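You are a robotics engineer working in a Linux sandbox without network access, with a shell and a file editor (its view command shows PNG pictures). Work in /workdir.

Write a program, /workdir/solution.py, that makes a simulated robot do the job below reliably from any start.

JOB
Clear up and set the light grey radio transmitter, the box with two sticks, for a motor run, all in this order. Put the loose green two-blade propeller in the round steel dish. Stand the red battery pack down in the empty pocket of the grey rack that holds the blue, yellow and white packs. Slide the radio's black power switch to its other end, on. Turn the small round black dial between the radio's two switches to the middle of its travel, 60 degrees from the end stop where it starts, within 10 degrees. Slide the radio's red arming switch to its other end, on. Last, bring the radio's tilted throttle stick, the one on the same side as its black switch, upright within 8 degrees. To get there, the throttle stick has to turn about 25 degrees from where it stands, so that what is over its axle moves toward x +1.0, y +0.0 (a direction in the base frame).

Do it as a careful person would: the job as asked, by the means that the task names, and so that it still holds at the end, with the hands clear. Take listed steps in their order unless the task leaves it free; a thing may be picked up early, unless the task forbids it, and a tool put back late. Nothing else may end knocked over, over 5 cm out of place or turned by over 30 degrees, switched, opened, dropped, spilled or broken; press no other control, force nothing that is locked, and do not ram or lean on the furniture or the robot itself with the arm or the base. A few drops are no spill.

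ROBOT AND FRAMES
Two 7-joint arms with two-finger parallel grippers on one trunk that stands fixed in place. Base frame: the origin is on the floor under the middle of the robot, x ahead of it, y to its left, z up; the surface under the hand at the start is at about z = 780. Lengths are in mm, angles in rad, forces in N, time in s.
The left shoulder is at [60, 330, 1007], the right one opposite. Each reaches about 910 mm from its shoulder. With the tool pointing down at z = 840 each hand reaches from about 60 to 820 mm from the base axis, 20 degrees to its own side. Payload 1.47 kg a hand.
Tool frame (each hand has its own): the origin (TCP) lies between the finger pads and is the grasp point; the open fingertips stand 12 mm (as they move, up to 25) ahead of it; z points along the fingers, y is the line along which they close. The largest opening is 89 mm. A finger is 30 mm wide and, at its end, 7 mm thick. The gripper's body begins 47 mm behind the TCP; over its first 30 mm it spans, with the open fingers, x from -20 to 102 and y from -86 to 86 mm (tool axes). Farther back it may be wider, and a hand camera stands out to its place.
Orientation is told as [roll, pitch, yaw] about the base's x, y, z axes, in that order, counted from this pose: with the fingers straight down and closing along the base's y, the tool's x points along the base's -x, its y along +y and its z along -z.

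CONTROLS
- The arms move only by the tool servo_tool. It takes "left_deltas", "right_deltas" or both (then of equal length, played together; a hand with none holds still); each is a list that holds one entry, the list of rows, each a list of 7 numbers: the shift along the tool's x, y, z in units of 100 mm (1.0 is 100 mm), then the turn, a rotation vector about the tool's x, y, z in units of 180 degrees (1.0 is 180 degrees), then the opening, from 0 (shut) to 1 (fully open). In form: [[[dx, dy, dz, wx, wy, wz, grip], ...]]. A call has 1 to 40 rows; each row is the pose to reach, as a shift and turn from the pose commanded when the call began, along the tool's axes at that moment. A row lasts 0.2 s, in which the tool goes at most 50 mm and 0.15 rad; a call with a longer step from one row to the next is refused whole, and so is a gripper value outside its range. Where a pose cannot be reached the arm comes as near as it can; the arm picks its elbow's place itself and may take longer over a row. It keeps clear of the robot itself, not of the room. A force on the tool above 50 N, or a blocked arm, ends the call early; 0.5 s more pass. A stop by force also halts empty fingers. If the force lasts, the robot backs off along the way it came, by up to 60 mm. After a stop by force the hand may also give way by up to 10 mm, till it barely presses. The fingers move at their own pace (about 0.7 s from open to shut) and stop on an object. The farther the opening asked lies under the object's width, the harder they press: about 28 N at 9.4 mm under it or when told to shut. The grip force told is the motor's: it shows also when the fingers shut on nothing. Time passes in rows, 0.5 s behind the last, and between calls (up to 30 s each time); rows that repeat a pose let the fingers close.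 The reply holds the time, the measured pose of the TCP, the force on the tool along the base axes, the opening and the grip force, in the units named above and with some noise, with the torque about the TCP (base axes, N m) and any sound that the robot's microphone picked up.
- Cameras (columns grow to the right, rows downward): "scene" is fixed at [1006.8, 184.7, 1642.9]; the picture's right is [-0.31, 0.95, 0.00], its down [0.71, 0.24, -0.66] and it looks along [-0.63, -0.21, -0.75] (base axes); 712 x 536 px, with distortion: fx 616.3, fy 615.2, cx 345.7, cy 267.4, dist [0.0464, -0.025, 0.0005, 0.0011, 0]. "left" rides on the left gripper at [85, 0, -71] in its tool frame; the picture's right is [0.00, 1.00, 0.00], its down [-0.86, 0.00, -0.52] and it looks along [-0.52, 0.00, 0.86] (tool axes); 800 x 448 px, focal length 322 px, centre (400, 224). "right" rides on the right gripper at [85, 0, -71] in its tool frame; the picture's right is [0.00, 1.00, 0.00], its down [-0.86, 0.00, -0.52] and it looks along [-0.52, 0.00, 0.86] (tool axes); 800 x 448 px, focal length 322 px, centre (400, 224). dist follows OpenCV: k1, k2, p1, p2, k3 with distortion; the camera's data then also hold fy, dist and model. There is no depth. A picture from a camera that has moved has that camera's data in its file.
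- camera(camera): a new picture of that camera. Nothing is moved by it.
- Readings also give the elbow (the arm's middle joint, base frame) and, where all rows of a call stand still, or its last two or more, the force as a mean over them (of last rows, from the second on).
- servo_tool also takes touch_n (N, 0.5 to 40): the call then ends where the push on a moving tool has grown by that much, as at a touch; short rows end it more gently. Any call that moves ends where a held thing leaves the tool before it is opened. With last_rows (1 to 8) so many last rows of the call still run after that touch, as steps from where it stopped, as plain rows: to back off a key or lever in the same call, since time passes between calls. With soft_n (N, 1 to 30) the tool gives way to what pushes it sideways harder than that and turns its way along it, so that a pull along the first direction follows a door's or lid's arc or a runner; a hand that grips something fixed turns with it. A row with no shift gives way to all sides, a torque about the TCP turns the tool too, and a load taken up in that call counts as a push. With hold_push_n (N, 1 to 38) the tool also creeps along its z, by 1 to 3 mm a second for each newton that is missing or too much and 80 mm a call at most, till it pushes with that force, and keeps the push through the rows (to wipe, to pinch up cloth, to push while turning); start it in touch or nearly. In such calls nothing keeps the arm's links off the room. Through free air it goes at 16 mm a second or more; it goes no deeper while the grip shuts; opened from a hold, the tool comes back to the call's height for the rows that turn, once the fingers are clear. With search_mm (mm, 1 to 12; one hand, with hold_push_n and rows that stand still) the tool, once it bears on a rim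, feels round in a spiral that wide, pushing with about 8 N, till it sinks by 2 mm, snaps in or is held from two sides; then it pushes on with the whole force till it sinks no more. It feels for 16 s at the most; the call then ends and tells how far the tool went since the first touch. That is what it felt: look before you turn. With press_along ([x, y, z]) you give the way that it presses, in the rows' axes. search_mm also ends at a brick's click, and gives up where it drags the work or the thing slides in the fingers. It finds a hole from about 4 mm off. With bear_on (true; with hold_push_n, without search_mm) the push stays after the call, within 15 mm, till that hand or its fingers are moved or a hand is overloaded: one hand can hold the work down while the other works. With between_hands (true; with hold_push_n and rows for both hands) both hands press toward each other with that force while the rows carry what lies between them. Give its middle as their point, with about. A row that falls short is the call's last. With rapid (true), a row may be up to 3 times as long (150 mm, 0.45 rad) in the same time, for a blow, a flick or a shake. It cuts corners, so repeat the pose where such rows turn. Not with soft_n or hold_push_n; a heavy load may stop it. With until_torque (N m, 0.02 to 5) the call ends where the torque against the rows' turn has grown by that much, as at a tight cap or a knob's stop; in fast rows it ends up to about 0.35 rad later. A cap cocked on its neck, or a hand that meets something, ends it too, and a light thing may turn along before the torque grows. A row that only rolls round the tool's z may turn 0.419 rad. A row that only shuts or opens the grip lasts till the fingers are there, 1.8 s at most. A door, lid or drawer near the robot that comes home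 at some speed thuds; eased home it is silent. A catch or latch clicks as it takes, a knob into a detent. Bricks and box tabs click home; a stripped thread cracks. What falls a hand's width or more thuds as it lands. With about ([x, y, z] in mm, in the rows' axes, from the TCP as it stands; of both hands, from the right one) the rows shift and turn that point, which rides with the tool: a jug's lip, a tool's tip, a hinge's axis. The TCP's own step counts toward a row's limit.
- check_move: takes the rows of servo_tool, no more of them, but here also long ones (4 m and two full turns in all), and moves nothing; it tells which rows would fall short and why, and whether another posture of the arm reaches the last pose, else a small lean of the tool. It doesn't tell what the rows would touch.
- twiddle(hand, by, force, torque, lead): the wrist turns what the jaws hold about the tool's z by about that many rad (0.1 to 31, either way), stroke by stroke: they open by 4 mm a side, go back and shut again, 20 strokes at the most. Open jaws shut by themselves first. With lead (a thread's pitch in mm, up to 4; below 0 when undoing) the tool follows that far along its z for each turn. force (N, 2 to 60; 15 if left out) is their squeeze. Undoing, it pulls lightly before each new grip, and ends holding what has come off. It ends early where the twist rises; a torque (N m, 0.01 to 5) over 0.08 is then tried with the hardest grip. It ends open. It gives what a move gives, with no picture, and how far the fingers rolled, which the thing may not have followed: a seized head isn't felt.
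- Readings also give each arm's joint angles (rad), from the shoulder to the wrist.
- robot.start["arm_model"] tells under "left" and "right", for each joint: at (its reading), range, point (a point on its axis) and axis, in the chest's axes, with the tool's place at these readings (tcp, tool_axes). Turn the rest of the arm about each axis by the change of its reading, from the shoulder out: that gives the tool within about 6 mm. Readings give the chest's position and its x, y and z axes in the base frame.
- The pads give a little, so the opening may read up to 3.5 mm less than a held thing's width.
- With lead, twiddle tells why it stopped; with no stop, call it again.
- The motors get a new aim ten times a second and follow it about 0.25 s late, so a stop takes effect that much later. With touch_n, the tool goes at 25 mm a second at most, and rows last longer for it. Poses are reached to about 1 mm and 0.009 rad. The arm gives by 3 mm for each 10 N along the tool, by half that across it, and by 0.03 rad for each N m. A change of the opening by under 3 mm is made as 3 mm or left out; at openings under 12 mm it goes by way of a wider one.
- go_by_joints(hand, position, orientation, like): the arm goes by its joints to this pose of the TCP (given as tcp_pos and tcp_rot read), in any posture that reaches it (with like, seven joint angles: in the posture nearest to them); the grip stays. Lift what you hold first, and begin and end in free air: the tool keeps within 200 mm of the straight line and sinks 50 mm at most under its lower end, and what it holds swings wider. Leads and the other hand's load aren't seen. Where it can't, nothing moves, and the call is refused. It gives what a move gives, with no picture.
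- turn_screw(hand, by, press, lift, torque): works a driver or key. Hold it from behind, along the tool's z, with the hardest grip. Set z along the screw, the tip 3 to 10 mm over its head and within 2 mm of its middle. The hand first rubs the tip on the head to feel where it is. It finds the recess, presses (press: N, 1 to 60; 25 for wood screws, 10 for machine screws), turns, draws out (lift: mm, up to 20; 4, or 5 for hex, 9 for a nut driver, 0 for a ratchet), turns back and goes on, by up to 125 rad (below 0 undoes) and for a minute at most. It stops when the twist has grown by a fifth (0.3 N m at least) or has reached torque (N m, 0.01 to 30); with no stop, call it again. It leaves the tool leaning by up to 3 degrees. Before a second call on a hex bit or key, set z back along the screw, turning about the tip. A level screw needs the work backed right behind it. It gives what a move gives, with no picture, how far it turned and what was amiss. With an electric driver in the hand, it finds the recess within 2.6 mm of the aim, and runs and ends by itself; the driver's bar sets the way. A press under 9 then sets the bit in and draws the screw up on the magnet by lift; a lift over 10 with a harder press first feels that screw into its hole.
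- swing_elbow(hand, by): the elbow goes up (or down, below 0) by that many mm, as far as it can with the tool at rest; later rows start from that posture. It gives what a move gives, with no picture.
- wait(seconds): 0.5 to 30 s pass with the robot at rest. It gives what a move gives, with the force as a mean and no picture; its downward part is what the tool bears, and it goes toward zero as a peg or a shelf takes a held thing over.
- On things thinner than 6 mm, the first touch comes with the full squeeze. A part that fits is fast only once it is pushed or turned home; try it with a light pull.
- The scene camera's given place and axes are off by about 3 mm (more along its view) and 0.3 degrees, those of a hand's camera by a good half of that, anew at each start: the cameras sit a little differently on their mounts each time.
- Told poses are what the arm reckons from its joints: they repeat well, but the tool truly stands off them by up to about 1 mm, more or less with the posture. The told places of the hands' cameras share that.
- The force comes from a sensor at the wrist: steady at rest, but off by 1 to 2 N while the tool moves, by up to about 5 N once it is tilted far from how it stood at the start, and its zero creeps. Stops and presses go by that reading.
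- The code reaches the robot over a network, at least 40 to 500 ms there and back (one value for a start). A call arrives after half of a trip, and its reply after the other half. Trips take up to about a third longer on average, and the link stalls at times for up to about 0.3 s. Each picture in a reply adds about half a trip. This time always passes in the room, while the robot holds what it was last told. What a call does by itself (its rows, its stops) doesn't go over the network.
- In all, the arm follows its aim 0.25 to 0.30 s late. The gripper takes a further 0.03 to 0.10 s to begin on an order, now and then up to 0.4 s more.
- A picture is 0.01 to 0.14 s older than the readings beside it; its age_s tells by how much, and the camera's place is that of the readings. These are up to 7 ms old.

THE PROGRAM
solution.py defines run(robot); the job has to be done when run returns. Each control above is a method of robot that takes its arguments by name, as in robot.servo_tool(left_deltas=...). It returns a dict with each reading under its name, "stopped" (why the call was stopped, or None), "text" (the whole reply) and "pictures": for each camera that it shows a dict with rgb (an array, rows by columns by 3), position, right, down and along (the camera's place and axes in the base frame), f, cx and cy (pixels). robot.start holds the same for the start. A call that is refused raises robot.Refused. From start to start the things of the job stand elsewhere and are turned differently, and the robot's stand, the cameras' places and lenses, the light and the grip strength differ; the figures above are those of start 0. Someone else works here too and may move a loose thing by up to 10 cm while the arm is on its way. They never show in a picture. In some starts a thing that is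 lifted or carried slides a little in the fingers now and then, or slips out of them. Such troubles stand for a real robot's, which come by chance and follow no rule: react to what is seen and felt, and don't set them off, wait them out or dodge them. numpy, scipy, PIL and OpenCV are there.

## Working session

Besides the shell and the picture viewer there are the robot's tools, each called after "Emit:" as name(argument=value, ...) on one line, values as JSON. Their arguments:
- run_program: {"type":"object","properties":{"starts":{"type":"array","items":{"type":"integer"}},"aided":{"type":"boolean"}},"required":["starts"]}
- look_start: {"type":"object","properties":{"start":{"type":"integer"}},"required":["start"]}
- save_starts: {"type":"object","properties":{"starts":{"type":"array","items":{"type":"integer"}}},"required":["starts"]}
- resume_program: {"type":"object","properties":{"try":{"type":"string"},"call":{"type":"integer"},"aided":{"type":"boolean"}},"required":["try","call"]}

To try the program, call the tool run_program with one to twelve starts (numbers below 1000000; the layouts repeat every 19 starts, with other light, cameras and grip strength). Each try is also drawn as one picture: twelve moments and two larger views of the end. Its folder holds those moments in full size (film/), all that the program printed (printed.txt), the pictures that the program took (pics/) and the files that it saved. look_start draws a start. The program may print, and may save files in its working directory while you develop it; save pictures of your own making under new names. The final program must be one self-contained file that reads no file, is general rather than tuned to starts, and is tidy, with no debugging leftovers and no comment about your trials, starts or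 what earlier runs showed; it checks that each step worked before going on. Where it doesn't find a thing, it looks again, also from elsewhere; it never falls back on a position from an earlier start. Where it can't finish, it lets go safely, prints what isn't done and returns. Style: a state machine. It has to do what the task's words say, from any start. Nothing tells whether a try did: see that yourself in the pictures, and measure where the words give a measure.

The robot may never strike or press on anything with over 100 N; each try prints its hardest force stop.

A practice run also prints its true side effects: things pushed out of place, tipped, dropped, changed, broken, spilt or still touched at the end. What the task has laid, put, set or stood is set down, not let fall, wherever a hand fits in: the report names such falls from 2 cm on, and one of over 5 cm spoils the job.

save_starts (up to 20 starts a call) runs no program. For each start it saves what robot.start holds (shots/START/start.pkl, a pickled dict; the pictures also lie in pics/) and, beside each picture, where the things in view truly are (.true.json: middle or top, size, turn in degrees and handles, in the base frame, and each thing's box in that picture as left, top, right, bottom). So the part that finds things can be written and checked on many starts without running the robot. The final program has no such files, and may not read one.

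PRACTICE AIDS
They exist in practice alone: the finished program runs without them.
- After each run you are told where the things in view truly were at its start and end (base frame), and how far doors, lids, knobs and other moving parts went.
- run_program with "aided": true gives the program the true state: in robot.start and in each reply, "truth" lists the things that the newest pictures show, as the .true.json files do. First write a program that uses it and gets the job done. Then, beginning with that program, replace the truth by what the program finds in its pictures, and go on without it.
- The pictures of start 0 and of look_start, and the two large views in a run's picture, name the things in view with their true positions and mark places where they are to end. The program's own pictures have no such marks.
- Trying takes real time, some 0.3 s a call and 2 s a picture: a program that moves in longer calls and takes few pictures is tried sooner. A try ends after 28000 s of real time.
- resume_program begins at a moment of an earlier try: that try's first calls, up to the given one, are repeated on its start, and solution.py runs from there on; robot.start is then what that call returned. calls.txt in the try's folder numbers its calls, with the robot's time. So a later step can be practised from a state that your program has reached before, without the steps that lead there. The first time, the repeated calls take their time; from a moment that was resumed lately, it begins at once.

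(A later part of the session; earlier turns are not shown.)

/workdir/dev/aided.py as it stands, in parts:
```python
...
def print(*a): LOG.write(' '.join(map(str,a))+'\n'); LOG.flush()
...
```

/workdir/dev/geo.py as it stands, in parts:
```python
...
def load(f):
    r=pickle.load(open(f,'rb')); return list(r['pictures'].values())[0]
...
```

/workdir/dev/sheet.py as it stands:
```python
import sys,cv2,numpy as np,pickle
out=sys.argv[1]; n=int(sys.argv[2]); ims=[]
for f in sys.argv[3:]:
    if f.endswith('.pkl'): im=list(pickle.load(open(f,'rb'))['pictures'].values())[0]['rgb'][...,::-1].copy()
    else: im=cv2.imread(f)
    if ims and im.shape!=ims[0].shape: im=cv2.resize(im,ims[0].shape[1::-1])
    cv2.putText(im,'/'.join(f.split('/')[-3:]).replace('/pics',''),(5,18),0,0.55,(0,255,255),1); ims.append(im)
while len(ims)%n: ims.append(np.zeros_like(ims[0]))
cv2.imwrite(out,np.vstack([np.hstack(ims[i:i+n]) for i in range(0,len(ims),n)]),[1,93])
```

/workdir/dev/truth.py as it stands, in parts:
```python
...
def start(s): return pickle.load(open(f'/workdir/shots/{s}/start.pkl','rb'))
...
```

Emit:
run_program(starts=[1,2,3,4,6,7,8,9,10,11], aided=true)

```text
start 1: the program ran to its end; ended at 119 s after 84 calls; force stops 0; side effects: none; picture: runs/005_start1/film.png
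truly, at the start (base frame, mm): two-blade test propeller middle [371.0, -449.0, 786.0], turned 35.0 degrees; dish top [535.0, -550.0, 794.0], turned -90.0 degrees; flight pack middle [356.0, 162.0, 816.0], turned 10.0 degrees; first rack pocket top [642.0, 174.0, 786.0], turned 158.0 degrees; radio power switch middle [590.0, -30.0, 828.0], slid to 0.0 (shut 0.0, open 12.0); model dial middle [580.0, -90.0, 830.0], turned to -60.0 degrees (shut -60.0, open 60.0); arming switch middle [590.0, -138.0, 828.0], slid to 0.0 (shut 0.0, open 12.0); throttle stick middle [521.0, -38.0, 846.0], turned to -25.0 degrees (shut -25.0, open 25.0); roll stick middle [534.0, -142.0, 849.0], turned to 0.0 degrees (shut -25.0, open 25.0); yaw gimbal middle [534.0, -38.0, 818.0], turned to 0.0 degrees (shut -25.0, open 25.0); pitch gimbal middle [534.0, -142.0, 818.0], turned to -0.0 degrees (shut -25.0, open 25.0); flight pack middle [476.0, 242.0, 822.0], turned 158.0 degrees; flight pack middle [531.0, 219.0, 822.0], turned 158.0 degrees; radio transmitter middle [583.0, -90.0, 804.0], turned -90.0 degrees; flight pack middle [587.0, 197.0, 822.0], turned 158.0 degrees; cell checker middle [550.0, -350.0, 794.0], turned -90.0 degrees
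truly, at the end (base frame, mm): two-blade test propeller middle [536.0, -550.0, 800.0], turned 35.0 degrees; dish top [535.0, -550.0, 794.0], turned -90.0 degrees; flight pack middle [644.0, 174.0, 822.0], turned 158.0 degrees; first rack pocket top [642.0, 174.0, 786.0], turned 158.0 degrees; radio power switch middle [590.0, -42.0, 828.0], slid to 12.0 (shut 0.0, open 12.0); model dial middle [580.0, -90.0, 830.0], turned to 0.1 degrees (shut -60.0, open 60.0); arming switch middle [590.0, -150.0, 828.0], slid to 12.0 (shut 0.0, open 12.0); throttle stick middle [534.0, -38.0, 849.0], turned to 0.1 degrees (shut -25.0, open 25.0); roll stick middle [534.0, -142.0, 849.0], turned to -0.0 degrees (shut -25.0, open 25.0); pitch gimbal middle [534.0, -142.0, 818.0], turned to 0.0 degrees (shut -25.0, open 25.0); yaw gimbal middle [534.0, -38.0, 818.0], turned to -0.3 degrees (shut -25.0, open 25.0); radio transmitter middle [583.0, -90.0, 804.0], turned -90.0 degrees; radio battery middle [627.0, -135.0, 803.0], turned -90.0 degrees; power board middle [685.0, -220.0, 794.0], turned 0.0 degrees; board holder middle [685.0, -220.0, 787.0], turned 0.0 degrees; wire offcut middle [618.0, -274.0, 781.0], turned 35.0 degrees
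truly, parts that move: radio power switch slides from 0 (shut) to 12 (open) mm: 0 at the start, 0 to 12 on the way, 12 at the end; model dial turns from -60 (shut) to 60 (open) degrees: -60 at the start, -60 to 0.1 on the way, 0.1 at the end; arming switch slides from 0 (shut) to 12 (open) mm: 0 at the start, 0 to 12 on the way, 12 at the end; throttle stick turns from -25 (shut) to 25 (open) degrees: -25 at the start, -25 to 0.1 on the way, 0.1 at the end; roll stick turns from -25 (shut) to 25 (open) degrees: 0 at the start, -0.1 to 0 on the way, -0 at the end; yaw gimbal turns from -25 (shut) to 25 (open) degrees: 0 at the start, -0.3 to 0 on the way, -0.3 at the end; pitch gimbal turns from -25 (shut) to 25 (open) degrees: -0 at the start, -0 to -0 on the way, 0 at the end; alcohol spray bottle trigger turns from 0 (shut) to 20 (open) degrees: -0 at the start, -0 to -0 on the way, -0 at the end

start 2: the program ran to its end; ended at 112 s after 84 calls; force stops 0; side effects: none; picture: runs/005_start2/film.png
truly, at the start (base frame, mm): two-blade test propeller middle [311.0, -177.0, 786.0], turned -3.0 degrees; dish top [585.0, -550.0, 794.0], turned -90.0 degrees; flight pack middle [388.0, 56.0, 816.0], turned -176.0 degrees; first rack pocket top [539.0, 365.0, 786.0], turned -14.0 degrees; radio power switch middle [640.0, -30.0, 828.0], slid to 0.0 (shut 0.0, open 12.0); model dial middle [630.0, -90.0, 830.0], turned to -60.0 degrees (shut -60.0, open 60.0); arming switch middle [640.0, -138.0, 828.0], slid to 0.0 (shut 0.0, open 12.0); throttle stick middle [571.0, -38.0, 846.0], turned to -25.0 degrees (shut -25.0, open 25.0); roll stick middle [584.0, -142.0, 849.0], turned to 0.0 degrees (shut -25.0, open 25.0); pitch gimbal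 middle [584.0, -142.0, 818.0], turned to -0.0 degrees (shut -25.0, open 25.0); alcohol spray bottle trigger middle [310.0, -569.0, 960.0], turned to -0.0 degrees (shut 0.0, open 20.0); yaw gimbal middle [584.0, -38.0, 818.0], turned to 0.0 degrees (shut -25.0, open 25.0); radio transmitter middle [633.0, -90.0, 804.0], turned -90.0 degrees; flight pack middle [597.0, 350.0, 822.0], turned -14.0 degrees; cell checker middle [600.0, -350.0, 794.0], turned -90.0 degrees
truly, at the end (base frame, mm): two-blade test propeller middle [586.0, -547.0, 800.0], turned -49.0 degrees; dish top [585.0, -550.0, 794.0], turned -90.0 degrees; flight pack middle [540.0, 365.0, 822.0], turned -14.0 degrees; first rack pocket top [539.0, 365.0, 786.0], turned -14.0 degrees; radio power switch middle [639.0, -43.0, 828.0], slid to 12.0 (shut 0.0, open 12.0); model dial middle [629.0, -91.0, 830.0], turned to -0.2 degrees (shut -60.0, open 60.0); arming switch middle [638.0, -151.0, 828.0], slid to 12.0 (shut 0.0, open 12.0); throttle stick middle [582.0, -39.0, 849.0], turned to -1.6 degrees (shut -25.0, open 25.0); roll stick middle [582.0, -143.0, 849.0], turned to -0.0 degrees (shut -25.0, open 25.0); yaw gimbal middle [583.0, -39.0, 818.0], turned to -0.0 degrees (shut -25.0, open 25.0); pitch gimbal middle [582.0, -143.0, 818.0], turned to 0.0 degrees (shut -25.0, open 25.0); radio transmitter middle [632.0, -91.0, 804.0], turned -90.0 degrees; radio battery middle [675.0, -136.0, 803.0], turned -90.0 degrees; power board middle [735.0, -220.0, 794.0], turned 0.0 degrees; board holder middle [735.0, -220.0, 787.0], turned 0.0 degrees; wire offcut middle [668.0, -274.0, 781.0], turned 35.0 degrees
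truly, parts that move: radio power switch slides from 0 (shut) to 12 (open) mm: 0 at the start, 0 to 12 on the way, 12 at the end; model dial turns from -60 (shut) to 60 (open) degrees: -60 at the start, -60 to -0.2 on the way, -0.2 at the end; arming switch slides from 0 (shut) to 12 (open) mm: 0 at the start, 0 to 12 on the way, 12 at the end; throttle stick turns from -25 (shut) to 25 (open) degrees: -25 at the start, -25 to -1.6 on the way, -1.6 at the end; roll stick turns from -25 (shut) to 25 (open) degrees: 0 at the start, -0.1 to 0 on the way, -0 at the end; pitch gimbal turns from -25 (shut) to 25 (open) degrees: -0 at the start, -0 to 0.1 on the way, 0 at the end; alcohol spray bottle trigger turns from 0 (shut) to 20 (open) degrees: -0 at the start, -0 to -0 on the way, -0 at the end; yaw gimbal turns from -25 (shut) to 25 (open) degrees: 0 at the start, -0.1 to 0 on the way, -0 at the end

start 3: the program crashed; ended at 92 s after 62 calls; force stops 0; side effects: radio model is still touched; picture: runs/005_start3/film.png
truly, at the start (base frame, mm): two-blade test propeller middle [477.0, -219.0, 786.0], turned 49.0 degrees; dish top [635.0, -450.0, 794.0], turned -90.0 degrees; flight pack middle [529.0, 269.0, 816.0], turned 81.0 degrees; first rack pocket top [514.0, 509.0, 786.0], turned -40.0 degrees; radio power switch middle [690.0, 70.0, 828.0], slid to 0.0 (shut 0.0, open 12.0); model dial middle [680.0, 10.0, 830.0], turned to -60.0 degrees (shut -60.0, open 60.0); arming switch middle [690.0, -38.0, 828.0], slid to 0.0 (shut 0.0, open 12.0); throttle stick middle [621.0, 62.0, 846.0], turned to -25.0 degrees (shut -25.0, open 25.0); yaw gimbal middle [634.0, 62.0, 818.0], turned to 0.0 degrees (shut -25.0, open 25.0);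 roll stick middle [634.0, -42.0, 849.0], turned to 0.0 degrees (shut -25.0, open 25.0); alcohol spray bottle trigger middle [360.0, -469.0, 960.0], turned to -0.0 degrees (shut 0.0, open 20.0); pitch gimbal middle [634.0, -42.0, 818.0], turned to -0.0 degrees (shut -25.0, open 25.0); flight pack middle [606.0, 432.0, 822.0], turned -40.0 degrees; flight pack middle [652.0, 393.0, 822.0], turned -40.0 degrees; radio transmitter middle [683.0, 10.0, 804.0], turned -90.0 degrees; flight pack middle [560.0, 470.0, 822.0], turned -40.0 degrees
truly, at the end (base frame, mm): two-blade test propeller middle [634.0, -450.0, 800.0], turned 49.0 degrees; dish top [635.0, -450.0, 794.0], turned -90.0 degrees; flight pack middle [514.0, 509.0, 822.0], turned 140.0 degrees; radio power switch middle [680.0, 62.0, 828.0], slid to 12.0 (shut 0.0, open 12.0); model dial middle [673.0, 14.0, 830.0], turned to -60.0 degrees (shut -60.0, open 60.0); arming switch middle [686.0, -34.0, 828.0], slid to 0.0 (shut 0.0, open 12.0); throttle stick middle [611.0, 62.0, 846.0], turned to -25.0 degrees (shut -25.0, open 25.0); radio transmitter middle [676.0, 14.0, 804.0], turned -87.0 degrees; roll stick middle [630.0, -41.0, 849.0], turned to 0.1 degrees (shut -25.0, open 25.0); pitch gimbal middle [630.0, -41.0, 818.0], turned to -0.1 degrees (shut -25.0, open 25.0); radio battery middle [722.0, -29.0, 803.0], turned -87.0 degrees; yaw gimbal middle [624.0, 63.0, 818.0], turned to 0.1 degrees (shut -25.0, open 25.0); power board middle [785.0, -120.0, 794.0], turned 0.0 degrees; board holder middle [785.0, -120.0, 787.0], turned 0.0 degrees; stand throttle dial middle [850.0, 75.0, 828.0], turned to -90.0 degrees (shut -90.0, open 90.0); alcohol spray bottle trigger middle [360.0, -469.0,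 960.0], turned to -0.0 degrees (shut 0.0, open 20.0)
truly, parts that move: radio power switch slides from 0 (shut) to 12 (open) mm: 0 at the start, 0 to 12 on the way, 12 at the end; model dial turns from -60 (shut) to 60 (open) degrees: -60 at the start, -60 to -59.6 on the way, -60 at the end; arming switch slides from 0 (shut) to 12 (open) mm: 0 at the start, 0 to 0 on the way, 0 at the end; throttle stick turns from -25 (shut) to 25 (open) degrees: -25 at the start, -25 to -25 on the way, -25 at the end; yaw gimbal turns from -25 (shut) to 25 (open) degrees: 0 at the start, 0 to 0.1 on the way, 0.1 at the end; roll stick turns from -25 (shut) to 25 (open) degrees: 0 at the start, 0 to 0.1 on the way, 0.1 at the end; alcohol spray bottle trigger turns from 0 (shut) to 20 (open) degrees: -0 at the start, -0 to -0 on the way, -0 at the end; pitch gimbal turns from -25 (shut) to 25 (open) degrees: -0 at the start, -0.1 to -0 on the way, -0.1 at the end
Traceback (most recent call last):
  File "solution.py", line 125, in run
    H.go(tcp(y-np.pi/6,827),y-np.pi/6,hold=0);H.go(tcp(y-np.pi/3,827),y-np.pi/3,tag='turn'); H.go(opening=34,hold=2); H.go(tcp(y-np.pi/3,875)); H.look('dial_done'); print(T['model dial']['now'])
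    ~~~~^^^^^^^^^^^^^^^^^^^^^^^^^^^^^^^^^^^^^
  File "solution.py", line 36, in go
    s.r=s.robot.servo_tool(**{s.side+'_deltas':[rows]},**kw)
        ~~~~~~~~~~~~~~~~~~^^^^^^^^^^^^^^^^^^^^^^^^^^^^^^^^^^
Refused: row 1 steps farther than a row can; nothing moved

start 4: the program ran to its end; ended at 118 s after 84 calls; force stops 0; side effects: none; picture: runs/005_start4/film.png
truly, at the start (base frame, mm): two-blade test propeller middle [479.0, -461.0, 786.0], turned 35.0 degrees; dish top [632.0, -471.0, 794.0], turned -178.0 degrees; flight pack middle [495.0, 22.0, 816.0], turned -109.0 degrees; first rack pocket top [657.0, 175.0, 786.0], turned 117.0 degrees; radio power switch middle [690.0, -30.0, 828.0], slid to 0.0 (shut 0.0, open 12.0); model dial middle [680.0, -90.0, 830.0], turned to -60.0 degrees (shut -60.0, open 60.0); arming switch middle [690.0, -138.0, 828.0], slid to 0.0 (shut 0.0, open 12.0); throttle stick middle [621.0, -38.0, 846.0], turned to -25.0 degrees (shut -25.0, open 25.0); alcohol spray bottle trigger middle [360.0, -569.0, 960.0], turned to -0.0 degrees (shut 0.0, open 20.0); flight pack middle [630.0, 228.0, 822.0], turned 117.0 degrees; flight pack middle [602.0, 282.0, 822.0], turned 117.0 degrees; roll stick middle [634.0, -142.0, 849.0], turned to 0.0 degrees (shut -25.0, open 25.0); yaw gimbal middle [634.0, -38.0, 818.0], turned to 0.0 degrees (shut -25.0, open 25.0); flight pack middle [575.0, 335.0, 822.0], turned 117.0 degrees; battery rack middle [616.0, 255.0, 794.0], turned 117.0 degrees; pitch gimbal middle [634.0, -142.0, 818.0], turned to -0.0 degrees (shut -25.0, open 25.0)
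truly, at the end (base frame, mm): two-blade test propeller middle [632.0, -471.0, 800.0], turned 35.0 degrees; dish top [632.0, -471.0, 794.0], turned -178.0 degrees; flight pack middle [657.0, 175.0, 822.0], turned -63.0 degrees; first rack pocket top [657.0, 175.0, 786.0], turned 117.0 degrees; radio power switch middle [690.0, -43.0, 828.0], slid to 12.0 (shut 0.0, open 12.0); model dial middle [680.0, -91.0, 830.0], turned to -0.4 degrees (shut -60.0, open 60.0); arming switch middle [690.0, -151.0, 828.0], slid to 12.0 (shut 0.0, open 12.0); throttle stick middle [634.0, -39.0, 849.0], turned to -0.3 degrees (shut -25.0, open 25.0); roll stick middle [634.0, -143.0, 849.0], turned to 0.0 degrees (shut -25.0, open 25.0); yaw gimbal middle [634.0, -39.0, 818.0], turned to -0.3 degrees (shut -25.0, open 25.0); pitch gimbal middle [634.0, -143.0, 818.0], turned to -0.0 degrees (shut -25.0, open 25.0); radio transmitter middle [683.0, -91.0, 804.0], turned -90.0 degrees; radio battery middle [726.0, -137.0, 803.0], turned -90.0 degrees; power board middle [785.0, -220.0, 794.0], turned 0.0 degrees; board holder middle [785.0, -220.0, 787.0], turned 0.0 degrees; wire offcut middle [718.0, -274.0, 781.0], turned 35.0 degrees
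truly, parts that move: radio power switch slides from 0 (shut) to 12 (open) mm: 0 at the start, 0 to 12 on the way, 12 at the end; model dial turns from -60 (shut) to 60 (open) degrees: -60 at the start, -60 to -0.4 on the way, -0.4 at the end; arming switch slides from 0 (shut) to 12 (open) mm: 0 at the start, 0 to 12 on the way, 12 at the end; throttle stick turns from -25 (shut) to 25 (open) degrees: -25 at the start, -25 to -0.3 on the way, -0.3 at the end; alcohol spray bottle trigger turns from 0 (shut) to 20 (open) degrees: -0 at the start, -0 to -0 on the way, -0 at the end; roll stick turns from -25 (shut) to 25 (open) degrees: 0 at the start, 0 to 0 on the way, 0 at the end; yaw gimbal turns from -25 (shut) to 25 (open) degrees: 0 at the start, -0.5 to 0 on the way, -0.3 at the end; pitch gimbal turns from -25 (shut) to 25 (open) degrees: -0 at the start, -0 to -0 on the way, -0 at the end

start 6: the program ran to its end; ended at 121 s after 93 calls; force stops 0; side effects: none; picture: runs/005_start6/film.png
truly, at the start (base frame, mm): two-blade test propeller middle [385.0, -350.0, 786.0], turned 11.0 degrees; dish top [585.0, -450.0, 794.0], turned -90.0 degrees; flight pack middle [311.0, 450.0, 816.0], turned 100.0 degrees; first rack pocket top [625.0, 467.0, 786.0], turned -67.0 degrees; radio power switch middle [640.0, 70.0, 828.0], slid to 0.0 (shut 0.0, open 12.0); model dial middle [630.0, 10.0, 830.0], turned to -60.0 degrees (shut -60.0, open 60.0); arming switch middle [640.0, -38.0, 828.0], slid to 0.0 (shut 0.0, open 12.0); throttle stick middle [571.0, 62.0, 846.0], turned to -25.0 degrees (shut -25.0, open 25.0); roll stick middle [584.0, -42.0, 849.0], turned to 0.0 degrees (shut -25.0, open 25.0); alcohol spray bottle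 trigger middle [310.0, -469.0, 960.0], turned to -0.0 degrees (shut 0.0, open 20.0); pitch gimbal middle [584.0, -42.0, 818.0], turned to -0.0 degrees (shut -25.0, open 25.0); yaw gimbal middle [584.0, 62.0, 818.0], turned to 0.0 degrees (shut -25.0, open 25.0); radio transmitter middle [633.0, 10.0, 804.0], turned -90.0 degrees; cell checker middle [600.0, -250.0, 794.0], turned -90.0 degrees
truly, at the end (base frame, mm): two-blade test propeller middle [585.0, -450.0, 800.0], turned 11.0 degrees; dish top [585.0, -450.0, 794.0], turned -90.0 degrees; flight pack middle [626.0, 466.0, 822.0], turned 113.0 degrees; radio power switch middle [640.0, 58.0, 828.0], slid to 12.0 (shut 0.0, open 12.0); model dial middle [630.0, 10.0, 830.0], turned to 0.2 degrees (shut -60.0, open 60.0); arming switch middle [640.0, -50.0, 828.0], slid to 12.0 (shut 0.0, open 12.0); throttle stick middle [584.0, 62.0, 849.0], turned to -0.0 degrees (shut -25.0, open 25.0); roll stick middle [584.0, -42.0, 849.0], turned to -0.0 degrees (shut -25.0, open 25.0); pitch gimbal middle [584.0, -42.0, 818.0], turned to 0.0 degrees (shut -25.0, open 25.0); yaw gimbal middle [584.0, 62.0, 818.0], turned to 0.3 degrees (shut -25.0, open 25.0); radio transmitter middle [633.0, 10.0, 804.0], turned -90.0 degrees; radio battery middle [676.0, -35.0, 803.0], turned -90.0 degrees; alcohol spray bottle trigger middle [310.0, -469.0, 960.0], turned to -0.0 degrees (shut 0.0, open 20.0); power board middle [735.0, -120.0, 794.0], turned 0.0 degrees; board holder middle [735.0, -120.0, 787.0], turned 0.0 degrees; wire offcut middle [668.0, -174.0, 781.0], turned 35.0 degrees
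truly, parts that move: radio power switch slides from 0 (shut) to 12 (open) mm: 0 at the start, 0 to 12 on the way, 12 at the end; model dial turns from -60 (shut) to 60 (open) degrees: -60 at the start, -60 to 0.4 on the way, 0.2 at the end; arming switch slides from 0 (shut) to 12 (open) mm: 0 at the start, 0 to 12 on the way, 12 at the end; throttle stick turns from -25 (shut) to 25 (open) degrees: -25 at the start, -25 to -0 on the way, -0 at the end; roll stick turns from -25 (shut) to 25 (open) degrees: 0 at the start, 0 to 0 on the way, -0 at the end; alcohol spray bottle trigger turns from 0 (shut) to 20 (open) degrees: -0 at the start, -0 to -0 on the way, -0 at the end; pitch gimbal turns from -25 (shut) to 25 (open) degrees: -0 at the start, -0 to -0 on the way, 0 at the end; yaw gimbal turns from -25 (shut) to 25 (open) degrees: 0 at the start, 0 to 0.5 on the way, 0.3 at the end

start 7: the program ran to its end; ended at 122 s after 93 calls; force stops 0; side effects: none; picture: runs/005_start7/film.png
truly, at the start (base frame, mm): two-blade test propeller middle [307.0, -237.0, 786.0], turned 148.0 degrees; dish top [585.0, -500.0, 794.0], turned -90.0 degrees; flight pack middle [366.0, 351.0, 816.0], turned 48.0 degrees; first rack pocket top [506.0, 210.0, 786.0], turned 35.0 degrees; radio power switch middle [640.0, 20.0, 828.0], slid to 0.0 (shut 0.0, open 12.0); model dial middle [630.0, -40.0, 830.0], turned to -60.0 degrees (shut -60.0, open 60.0); arming switch middle [640.0, -88.0, 828.0], slid to 0.0 (shut 0.0, open 12.0); throttle stick middle [571.0, 12.0, 846.0], turned to -25.0 degrees (shut -25.0, open 25.0); alcohol spray bottle trigger middle [310.0, -519.0, 960.0], turned to -0.0 degrees (shut 0.0, open 20.0); roll stick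 middle [584.0, -92.0, 849.0], turned to 0.0 degrees (shut -25.0, open 25.0); pitch gimbal middle [584.0, -92.0, 818.0], turned to -0.0 degrees (shut -25.0, open 25.0); flight pack middle [555.0, 245.0, 822.0], turned 35.0 degrees; cell checker middle [600.0, -300.0, 794.0], turned -90.0 degrees; alcohol spray bottle middle [310.0, -550.0, 892.0], turned -90.0 degrees; yaw gimbal middle [584.0, 12.0, 818.0], turned to 0.0 degrees (shut -25.0, open 25.0); radio transmitter middle [633.0, -40.0, 804.0], turned -90.0 degrees
truly, at the end (base frame, mm): two-blade test propeller middle [585.0, -500.0, 800.0], turned 124.0 degrees; dish top [585.0, -500.0, 794.0], turned -90.0 degrees; flight pack middle [506.0, 210.0, 822.0], turned 35.0 degrees; first rack pocket top [506.0, 210.0, 786.0], turned 35.0 degrees; radio power switch middle [640.0, 8.0, 828.0], slid to 12.0 (shut 0.0, open 12.0); model dial middle [630.0, -40.0, 830.0], turned to -0.2 degrees (shut -60.0, open 60.0); arming switch middle [640.0, -100.0, 828.0], slid to 12.0 (shut 0.0, open 12.0); throttle stick middle [584.0, 12.0, 849.0], turned to 0.1 degrees (shut -25.0, open 25.0); roll stick middle [584.0, -92.0, 849.0], turned to -0.0 degrees (shut -25.0, open 25.0); yaw gimbal middle [584.0, 12.0, 818.0], turned to 0.1 degrees (shut -25.0, open 25.0); pitch gimbal middle [584.0, -92.0, 818.0], turned to 0.0 degrees (shut -25.0, open 25.0); radio transmitter middle [633.0, -40.0, 804.0], turned -90.0 degrees; radio battery middle [676.0, -85.0, 803.0], turned -90.0 degrees; power board middle [735.0, -170.0, 794.0], turned 0.0 degrees; board holder middle [735.0, -170.0, 787.0], turned 0.0 degrees; wire offcut middle [668.0, -224.0, 781.0], turned 35.0 degrees
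truly, parts that move: radio power switch slides from 0 (shut) to 12 (open) mm: 0 at the start, 0 to 12 on the way, 12 at the end; model dial turns from -60 (shut) to 60 (open) degrees: -60 at the start, -60 to -0.2 on the way, -0.2 at the end; arming switch slides from 0 (shut) to 12 (open) mm: 0 at the start, 0 to 12 on the way, 12 at the end; throttle stick turns from -25 (shut) to 25 (open) degrees: -25 at the start, -25 to 0.1 on the way, 0.1 at the end; alcohol spray bottle trigger turns from 0 (shut) to 20 (open) degrees: -0 at the start, -0 to -0 on the way, -0 at the end; roll stick turns from -25 (shut) to 25 (open) degrees: 0 at the start, 0 to 0 on the way, -0 at the end; pitch gimbal turns from -25 (shut) to 25 (open) degrees: -0 at the start, -0 to -0 on the way, 0 at the end; yaw gimbal turns from -25 (shut) to 25 (open) degrees: 0 at the start, 0 to 0.1 on the way, 0.1 at the end

start 8: the program ran to its end; ended at 117 s after 84 calls; force stops 0; side effects: none; picture: runs/005_start8/film.png
truly, at the start (base frame, mm): two-blade test propeller middle [367.0, -312.0, 786.0], turned 162.0 degrees; dish top [592.0, -446.0, 794.0], turned -86.0 degrees; flight pack middle [480.0, 340.0, 816.0], turned 51.0 degrees; first rack pocket top [471.0, 231.0, 786.0], turned -7.0 degrees; radio power switch middle [640.0, 20.0, 828.0], slid to 0.0 (shut 0.0, open 12.0); model dial middle [630.0, -40.0, 830.0], turned to -60.0 degrees (shut -60.0, open 60.0); arming switch middle [640.0, -88.0, 828.0], slid to 0.0 (shut 0.0, open 12.0); throttle stick middle [571.0, 12.0, 846.0], turned to -25.0 degrees (shut -25.0, open 25.0); roll stick middle [584.0, -92.0, 849.0], turned to 0.0 degrees (shut -25.0, open 25.0); alcohol spray bottle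 trigger middle [310.0, -519.0, 960.0], turned to -0.0 degrees (shut 0.0, open 20.0); pitch gimbal middle [584.0, -92.0, 818.0], turned to -0.0 degrees (shut -25.0, open 25.0); flight pack middle [530.0, 224.0, 822.0], turned -7.0 degrees; cell checker middle [600.0, -300.0, 794.0], turned -90.0 degrees; flight pack middle [590.0, 216.0, 822.0], turned -7.0 degrees; radio transmitter middle [633.0, -40.0, 804.0], turned -90.0 degrees; battery rack middle [560.0, 220.0, 794.0], turned -7.0 degrees
truly, at the end (base frame, mm): two-blade test propeller middle [592.0, -446.0, 800.0], turned 162.0 degrees; dish top [592.0, -446.0, 794.0], turned -86.0 degrees; flight pack middle [471.0, 231.0, 822.0], turned 174.0 degrees; first rack pocket top [471.0, 231.0, 786.0], turned -7.0 degrees; radio power switch middle [640.0, 8.0, 828.0], slid to 12.0 (shut 0.0, open 12.0); model dial middle [630.0, -40.0, 830.0], turned to 0.1 degrees (shut -60.0, open 60.0); arming switch middle [640.0, -100.0, 828.0], slid to 12.0 (shut 0.0, open 12.0); throttle stick middle [585.0, 12.0, 849.0], turned to 1.0 degrees (shut -25.0, open 25.0); roll stick middle [584.0, -92.0, 849.0], turned to 0.0 degrees (shut -25.0, open 25.0); pitch gimbal middle [584.0, -92.0, 818.0], turned to -0.0 degrees (shut -25.0, open 25.0); yaw gimbal middle [584.0, 12.0, 818.0], turned to -0.4 degrees (shut -25.0, open 25.0); radio transmitter middle [633.0, -40.0, 804.0], turned -90.0 degrees; radio battery middle [676.0, -85.0, 803.0], turned -90.0 degrees; power board middle [735.0, -170.0, 794.0], turned 0.0 degrees; board holder middle [735.0, -170.0, 787.0], turned 0.0 degrees; wire offcut middle [668.0, -224.0, 781.0], turned 35.0 degrees
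truly, parts that move: radio power switch slides from 0 (shut) to 12 (open) mm: 0 at the start, 0 to 12 on the way, 12 at the end; model dial turns from -60 (shut) to 60 (open) degrees: -60 at the start, -60 to 0.1 on the way, 0.1 at the end; arming switch slides from 0 (shut) to 12 (open) mm: 0 at the start, 0 to 12 on the way, 12 at the end; throttle stick turns from -25 (shut) to 25 (open) degrees: -25 at the start, -25 to 1 on the way, 1 at the end; roll stick turns from -25 (shut) to 25 (open) degrees: 0 at the start, 0 to 0 on the way, 0 at the end; alcohol spray bottle trigger turns from 0 (shut) to 20 (open) degrees: -0 at the start, -0 to -0 on the way, -0 at the end; pitch gimbal turns from -25 (shut) to 25 (open) degrees: -0 at the start, -0 to -0 on the way, -0 at the end; yellow-ringed motor bell turns from 0 (shut) to 360 (open) degrees: 0 at the start, 0 to 0 on the way, 0 at the end

start 9: the program ran to its end; ended at 127 s after 84 calls; force stops 0; side effects: none; picture: runs/005_start9/film.png
truly, at the start (base frame, mm): two-blade test propeller middle [382.0, -352.0, 786.0], turned 82.0 degrees; dish top [585.0, -500.0, 794.0], turned -90.0 degrees; flight pack middle [292.0, 166.0, 816.0], turned 15.0 degrees; first rack pocket top [655.0, 445.0, 786.0], turned -65.0 degrees; radio power switch middle [640.0, 20.0, 828.0], slid to 0.0 (shut 0.0, open 12.0); model dial middle [630.0, -40.0, 830.0], turned to -60.0 degrees (shut -60.0, open 60.0); arming switch middle [640.0, -88.0, 828.0], slid to 0.0 (shut 0.0, open 12.0); throttle stick middle [571.0, 12.0, 846.0], turned to -25.0 degrees (shut -25.0, open 25.0); alcohol spray bottle trigger middle [310.0, -519.0, 960.0], turned to -0.0 degrees (shut 0.0, open 20.0);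 roll stick middle [584.0, -92.0, 849.0], turned to 0.0 degrees (shut -25.0, open 25.0); pitch gimbal middle [584.0, -92.0, 818.0], turned to -0.0 degrees (shut -25.0, open 25.0); cell checker middle [600.0, -300.0, 794.0], turned -90.0 degrees; yaw gimbal middle [584.0, 12.0, 818.0], turned to 0.0 degrees (shut -25.0, open 25.0); alcohol spray bottle middle [310.0, -550.0, 892.0], turned -90.0 degrees; radio transmitter middle [633.0, -40.0, 804.0], turned -90.0 degrees; sponge middle [435.0, -540.0, 796.0]
truly, at the end (base frame, mm): two-blade test propeller middle [585.0, -501.0, 800.0], turned 82.0 degrees; dish top [585.0, -500.0, 794.0], turned -90.0 degrees; flight pack middle [656.0, 445.0, 822.0], turned 115.0 degrees; first rack pocket top [655.0, 445.0, 786.0], turned -65.0 degrees; radio power switch middle [640.0, 10.0, 828.0], slid to 12.0 (shut 0.0, open 12.0); model dial middle [630.0, -39.0, 830.0], turned to 0.1 degrees (shut -60.0, open 60.0); arming switch middle [641.0, -98.0, 828.0], slid to 12.0 (shut 0.0, open 12.0); throttle stick middle [584.0, 13.0, 849.0], turned to 0.8 degrees (shut -25.0, open 25.0); roll stick middle [585.0, -91.0, 849.0], turned to 0.0 degrees (shut -25.0, open 25.0); pitch gimbal middle [585.0, -91.0, 818.0], turned to -0.0 degrees (shut -25.0, open 25.0); yaw gimbal middle [584.0, 13.0, 818.0], turned to 0.1 degrees (shut -25.0, open 25.0); radio transmitter middle [633.0, -39.0, 804.0], turned -89.0 degrees; radio battery middle [677.0, -83.0, 803.0], turned -89.0 degrees; power board middle [735.0, -170.0, 794.0], turned 0.0 degrees; board holder middle [735.0, -170.0, 787.0], turned 0.0 degrees; wire offcut middle [668.0, -224.0, 781.0], turned 35.0 degrees
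truly, parts that move: radio power switch slides from 0 (shut) to 12 (open) mm: 0 at the start, 0 to 12 on the way, 12 at the end; model dial turns from -60 (shut) to 60 (open) degrees: -60 at the start, -60 to 0.2 on the way, 0.1 at the end; arming switch slides from 0 (shut) to 12 (open) mm: 0 at the start, 0 to 12 on the way, 12 at the end; throttle stick turns from -25 (shut) to 25 (open) degrees: -25 at the start, -25 to 0.8 on the way, 0.8 at the end; alcohol spray bottle trigger turns from 0 (shut) to 20 (open) degrees: -0 at the start, -0 to -0 on the way, -0 at the end; roll stick turns from -25 (shut) to 25 (open) degrees: 0 at the start, 0 to 0 on the way, 0 at the end; pitch gimbal turns from -25 (shut) to 25 (open) degrees: -0 at the start, -0 to -0 on the way, -0 at the end; yaw gimbal turns from -25 (shut) to 25 (open) degrees: 0 at the start, 0 to 0.1 on the way, 0.1 at the end

start 10: the program ran to its end; ended at 136 s after 84 calls; force stops 0; side effects: none; picture: runs/005_start10/film.png
truly, at the start (base frame, mm): two-blade test propeller middle [374.0, -96.0, 786.0], turned -32.0 degrees; dish top [535.0, -550.0, 794.0], turned -90.0 degrees; flight pack middle [395.0, 67.0, 816.0], turned 30.0 degrees; first rack pocket top [506.0, 280.0, 786.0], turned -78.0 degrees; radio power switch middle [590.0, -30.0, 828.0], slid to 0.0 (shut 0.0, open 12.0); model dial middle [580.0, -90.0, 830.0], turned to -60.0 degrees (shut -60.0, open 60.0); arming switch middle [590.0, -138.0, 828.0], slid to 0.0 (shut 0.0, open 12.0); throttle stick middle [521.0, -38.0, 846.0], turned to -25.0 degrees (shut -25.0, open 25.0); flight pack middle [531.0, 163.0, 822.0], turned -78.0 degrees; flight pack middle [544.0, 104.0, 822.0],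 turned -78.0 degrees; flight pack middle [519.0, 221.0, 822.0], turned -78.0 degrees; roll stick middle [534.0, -142.0, 849.0], turned to 0.0 degrees (shut -25.0, open 25.0); battery rack middle [525.0, 192.0, 794.0], turned -78.0 degrees; pitch gimbal middle [534.0, -142.0, 818.0], turned to -0.0 degrees (shut -25.0, open 25.0); yaw gimbal middle [534.0, -38.0, 818.0], turned to 0.0 degrees (shut -25.0, open 25.0); alcohol spray bottle trigger middle [260.0, -569.0, 960.0], turned to -0.0 degrees (shut 0.0, open 20.0)
truly, at the end (base frame, mm): two-blade test propeller middle [536.0, -550.0, 800.0], turned -54.0 degrees; dish top [535.0, -550.0, 794.0], turned -90.0 degrees; flight pack middle [506.0, 280.0, 822.0], turned 102.0 degrees; first rack pocket top [506.0, 280.0, 786.0], turned -78.0 degrees; radio power switch middle [590.0, -43.0, 828.0], slid to 12.0 (shut 0.0, open 12.0); model dial middle [579.0, -91.0, 830.0], turned to -0.2 degrees (shut -60.0, open 60.0); arming switch middle [589.0, -151.0, 828.0], slid to 12.0 (shut 0.0, open 12.0); throttle stick middle [534.0, -39.0, 849.0], turned to -0.1 degrees (shut -25.0, open 25.0); roll stick middle [533.0, -143.0, 849.0], turned to 0.0 degrees (shut -25.0, open 25.0); yaw gimbal middle [534.0, -39.0, 818.0], turned to -0.5 degrees (shut -25.0, open 25.0); pitch gimbal middle [533.0, -143.0, 818.0], turned to -0.0 degrees (shut -25.0, open 25.0); radio transmitter middle [583.0, -91.0, 804.0], turned -90.0 degrees; radio battery middle [626.0, -137.0, 803.0], turned -90.0 degrees; flight pack middle [544.0, 104.0, 822.0], turned -78.0 degrees; power board middle [685.0, -220.0, 794.0], turned 0.0 degrees; board holder middle [685.0, -220.0, 787.0], turned 0.0 degrees
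truly, parts that move: radio power switch slides from 0 (shut) to 12 (open) mm: 0 at the start, 0 to 12 on the way, 12 at the end; model dial turns from -60 (shut) to 60 (open) degrees: -60 at the start, -60 to -0.2 on the way, -0.2 at the end; arming switch slides from 0 (shut) to 12 (open) mm: 0 at the start, 0 to 12 on the way, 12 at the end; throttle stick turns from -25 (shut) to 25 (open) degrees: -25 at the start, -25 to -0.1 on the way, -0.1 at the end; roll stick turns from -25 (shut) to 25 (open) degrees: 0 at the start, 0 to 0.1 on the way, 0 at the end; pitch gimbal turns from -25 (shut) to 25 (open) degrees: -0 at the start, -0 to -0 on the way, -0 at the end; yaw gimbal turns from -25 (shut) to 25 (open) degrees: 0 at the start, -0.5 to 0.1 on the way, -0.5 at the end; alcohol spray bottle trigger turns from 0 (shut) to 20 (open) degrees: -0 at the start, -0 to -0 on the way, -0 at the end

start 11: the program ran to its end; ended at 122 s after 84 calls; force stops 0; side effects: none; picture: runs/005_start11/film.png
truly, at the start (base frame, mm): two-blade test propeller middle [395.0, -326.0, 786.0], turned -58.0 degrees; dish top [578.0, -529.0, 794.0], turned -92.0 degrees; flight pack middle [280.0, 121.0, 816.0], turned 155.0 degrees; first rack pocket top [584.0, 156.0, 786.0], turned 86.0 degrees; radio power switch middle [640.0, 20.0, 828.0], slid to 0.0 (shut 0.0, open 12.0); model dial middle [630.0, -40.0, 830.0], turned to -60.0 degrees (shut -60.0, open 60.0); arming switch middle [640.0, -88.0, 828.0], slid to 0.0 (shut 0.0, open 12.0); throttle stick middle [571.0, 12.0, 846.0], turned to -25.0 degrees (shut -25.0, open 25.0); alcohol spray bottle trigger middle [310.0, -519.0, 960.0], turned to -0.0 degrees (shut 0.0, open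 20.0); flight pack middle [588.0, 216.0, 822.0], turned 86.0 degrees; yaw gimbal middle [584.0, 12.0, 818.0], turned to 0.0 degrees (shut -25.0, open 25.0); flight pack middle [592.0, 276.0, 822.0], turned 86.0 degrees; roll stick middle [584.0, -92.0, 849.0], turned to 0.0 degrees (shut -25.0, open 25.0); battery rack middle [590.0, 246.0, 794.0], turned 86.0 degrees; flight pack middle [596.0, 336.0, 822.0], turned 86.0 degrees; pitch gimbal middle [584.0, -92.0, 818.0], turned to -0.0 degrees (shut -25.0, open 25.0)
truly, at the end (base frame, mm): two-blade test propeller middle [578.0, -529.0, 800.0], turned -58.0 degrees; dish top [578.0, -529.0, 794.0], turned -92.0 degrees; flight pack middle [584.0, 157.0, 822.0], turned 86.0 degrees; first rack pocket top [584.0, 156.0, 786.0], turned 86.0 degrees; radio power switch middle [640.0, 8.0, 828.0], slid to 12.0 (shut 0.0, open 12.0); model dial middle [630.0, -40.0, 830.0], turned to -0.2 degrees (shut -60.0, open 60.0); arming switch middle [640.0, -100.0, 828.0], slid to 12.0 (shut 0.0, open 12.0); throttle stick middle [584.0, 12.0, 849.0], turned to 0.0 degrees (shut -25.0, open 25.0); roll stick middle [584.0, -92.0, 849.0], turned to 0.0 degrees (shut -25.0, open 25.0); pitch gimbal middle [584.0, -92.0, 818.0], turned to 0.0 degrees (shut -25.0, open 25.0); yaw gimbal middle [584.0, 12.0, 818.0], turned to -0.3 degrees (shut -25.0, open 25.0); radio transmitter middle [633.0, -40.0, 804.0], turned -90.0 degrees; radio battery middle [676.0, -85.0, 803.0], turned -90.0 degrees; power board middle [735.0, -170.0, 794.0], turned 0.0 degrees; board holder middle [735.0, -170.0, 787.0], turned 0.0 degrees; wire offcut middle [668.0, -224.0, 781.0], turned 35.0 degrees
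truly, parts that move: radio power switch slides from 0 (shut) to 12 (open) mm: 0 at the start, 0 to 12 on the way, 12 at the end; model dial turns from -60 (shut) to 60 (open) degrees: -60 at the start, -60 to -0.2 on the way, -0.2 at the end; arming switch slides from 0 (shut) to 12 (open) mm: 0 at the start, 0 to 12 on the way, 12 at the end; throttle stick turns from -25 (shut) to 25 (open) degrees: -25 at the start, -25 to 0 on the way, 0 at the end; alcohol spray bottle trigger turns from 0 (shut) to 20 (open) degrees: -0 at the start, -0 to -0 on the way, -0 at the end; yaw gimbal turns from -25 (shut) to 25 (open) degrees: 0 at the start, -0.3 to 0 on the way, -0.3 at the end; roll stick turns from -25 (shut) to 25 (open) degrees: 0 at the start, 0 to 0 on the way, 0 at the end; pitch gimbal turns from -25 (shut) to 25 (open) degrees: -0 at the start, -0 to -0 on the way, 0 at the end
```

```bash
cd /workdir; grep -v 'MOVED' runs/005_start3/log.txt | tail -9 | cut -c1-210; for s in 6 7; do echo == $s; grep -B2 -A3 'left the tool\|MOVED.*\(786\|816\).0\] [-0-9.]* -> .*\(786\|816\).0\]' runs/005_start$s/log.txt | cut -c1-200; done; grep -h 'MOVED \(dish\|first\|radio tr\|cell\|spon\|batt\)' runs/005*/log.txt | head
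```

```text
 left [687.5  87.  852.9] 0 6 err [0.8 0.1 0.4] F [-0.3, -0.1, 0.0] w 0.0 17.5 t 75.6 []
slide left [687.5  71.5 852.9] 0 6 err [ 0.7 -0.2 -0.4] F [0.2, 0.2, 0.1] w 0.0 17.1 t 78.1 ['heard: click']
 left [687.5  76.  852.9] 0 6 err [ 0.1  0.2 -0.5] F [-0.1, 0.0, -0.2] w 0.0 16.8 t 79.2 []
 left [687.5  76.  901.4] 0 6 err [ 0.4  0.2 -0.4] F [-0.2, -0.3, -0.2] w 0.0 17.2 t 80.5 []
12.0
 left [677.5  10.  900.9] 0 6 err [-0.2 -0.2  0. ] F [0.0, 0.0, 0.1] w 34.0 0.0 t 82.0 []
 left [677.5  10.  852.9] 0 6 err [-0.1  0.3  0.6] F [0.0, -0.4, 0.2] w 34.0 0.1 t 85.2 []
grip left [677.5  10.  852.9] 0 6 err [0.1 0.7 0.6] F [0.2, 1.0, 0.1] w 18.0 10.5 t 86.7 []
 left [677.8  11.1 852.9] 293 6 err [-1.4  0.4  0. ] F [2.1, 0.8, 2.1] w 17.6 10.1 t 91.4 ['left hand out of reach, approached as far as the arm can: row 20 (row 20: the arm is stretched; short by 2.0 mm and 0.
== 6
 left [311. 450. 838.] 100 0 err [-0.6 -0.1  0. ] F [-0.1, 0.1, -0.3] w 70.0 0.1 t 41.3 []
grip left [311. 450. 838.] 100 0 err [-0.4 -0.1  0.3] F [0.3, 0.3, 0.4] w 38.1 28.1 t 43.4 []
 left [311. 450. 935.] 100 0 err [ -0.5   0.1 -17.3] F [-0.2, -0.2, 0.0] w 0.0 21.9 t 44.8 ['stopped in row 5 (left hand): the held thing left the tool; the commanded pose is now the measured one']
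   joints [0.068, -0.716, -0.485, 2.735, -0.353, 1.087, -1.538]
  MOVED red [311.0, 450.0, 816.0] 100.0 -> [314.0, 441.0, 816.0] 101.0 0
 left [310.5 450.1 917.7] 100 0 err [0.2 0.  0.3] F [0.0, 0.0, -0.3] w 88.9 0.0 t 45.9 []
pack hover left [314. 441. 918.] 101 0 err [-0.4 -0.3 -0.1] F [-0.1, 0.2, -0.3] w 88.9 0.0 t 46.9 []
 left [314. 441. 838.] 101 0 err [ 0.4  0.2 -0.4] F [0.1, -0.1, 0.0] w 70.0 0.0 t 51.0 []
== 7
prop hover right [ 307. -237.  890.] 328 0 err [-0.2 -0.4 -0.2] F [-0.4, -0.4, 0.0] w 40.0 0.1 t 5.6 []
 right [ 307. -237.  825.] 328 0 err [-0.1 -0.5  0.6] F [0.0, -0.1, 0.1] w 40.0 0.1 t 7.0 []
  MOVED two-blade test propeller [307.0, -237.0, 786.0] 148.0 -> [364.0, -266.0, 786.0] 147.0 0
 right [ 307. -237.  807.] 328 0 err [0.  0.3 0.1] F [-0.2, -0.1, 0.2] w 40.0 0.1 t 9.1 []
grip right [ 307. -237.  807.] 328 0 err [0.  0.3 0.2] F [-0.4, -0.2, 0.0] w 0.0 22.1 t 10.6 []
 right [ 307. -237.  880.] 328 0 err [-0.2 -0.3  0. ] F [-0.2, -0.1, 0.1] w 0.0 22.2 t 12.2 []
```

```bash
cd /workdir
python3 - <<'E'
import sys; sys.path.insert(0,'dev')
from geo import *; from truth import *
import glob
from scipy.spatial.transform import Rotation as Rot
R0=np.diag([-1.,1.,-1.])
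for s in (0,1,2):
    d=start(s)
    for side in('left','right'):
        p=d['pictures'][side]; R=Rot.from_euler('xyz',d[side+'_tcp_rot']).as_matrix()@R0
        print(np.round(R.T@(p['position']-d[side+'_tcp_pos']),2),np.round(R.T@p['along'],4),np.round(R.T@p['right'],4))
fs=sorted(glob.glob('runs/005_start1/*.pkl'))
def crop(im,x0,x1,y0,y1,k=4): return cv2.resize(((im[y0:y1,x0:x1,::-1]/255.)**0.6*255).astype(np.uint8),None,fx=k,fy=k,interpolation=cv2.INTER_CUBIC)
a=load('runs/002_start0/prop2.pkl')['rgb']; b=load('runs/005_start1/03_prop_low.pkl')['rgb']; c=load('runs/003_start0/sw2.pkl')['rgb']
cv2.imwrite('dev/a.jpg',np.hstack([crop(a,170,300,240,440),crop(b,300,400,240,440),crop(c,330,460,240,440)]),[1,93])
E
ls runs/005_start1/*.pkl | xargs -n1 basename | tr '\n' ' '; cd runs/005_start1; python3 ../../dev/sheet.py ../../dev/b.jpg 2 *_dish.pkl *_dish_done.pkl *_pack.pkl *pack_low.pkl *_rack.pkl *rack_low.pkl ../004_start5/*_lost.pkl ../004_start5/*pack_held.pkl
```

```text
[ 84.8    0.41 -70.2 ] [-5.169e-01 -4.000e-04  8.561e-01] [5.e-04 1.e+00 7.e-04]
[ 84.9   0.2 -70.9] [-5.176e-01 -1.000e-04  8.556e-01] [7.e-04 1.e+00 5.e-04]
[ 85.5   0.2 -70.3] [-5.176e-01  7.000e-04  8.557e-01] [-6.0e-04  1.0e+00 -1.2e-03]
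[ 85.4   0.1 -70.9] [-5.180e-01  5.000e-04  8.554e-01] [-1.e-04  1.e+00 -6.e-04]
[ 85.5   0.5 -69.8] [-5.174e-01  3.000e-04  8.558e-01] [1.2e-03 1.0e+00 3.0e-04]
[ 8.469e+01  6.000e-02 -7.085e+01] [-5.172e-01  2.000e-04  8.559e-01] [ 1.e-04  1.e+00 -2.e-04]
00_start.pkl 01_prop_far.pkl 02_prop.pkl 03_prop_low.pkl 04_prop_held.pkl 05_dish.pkl 06_dish_low.pkl 07_dish_done.pkl 08_pack_far.pkl 09_pack.pkl 10_pack_low.pkl 11_pack_gripped.pkl 12_pack_held.pkl 13_rack.pkl 14_rack_low.pkl 15_inserted.pkl 16_pack_done.pkl 17_radio_far.pkl 18_sw_hover.pkl 19_sw_done.pkl 20_dial_hover.pkl 21_dial_done.pkl 22_sw_hover.pkl 23_sw_done.pkl 24_thr_hover.pkl 25_thr_done.pkl 26_radio_done.pkl 
```

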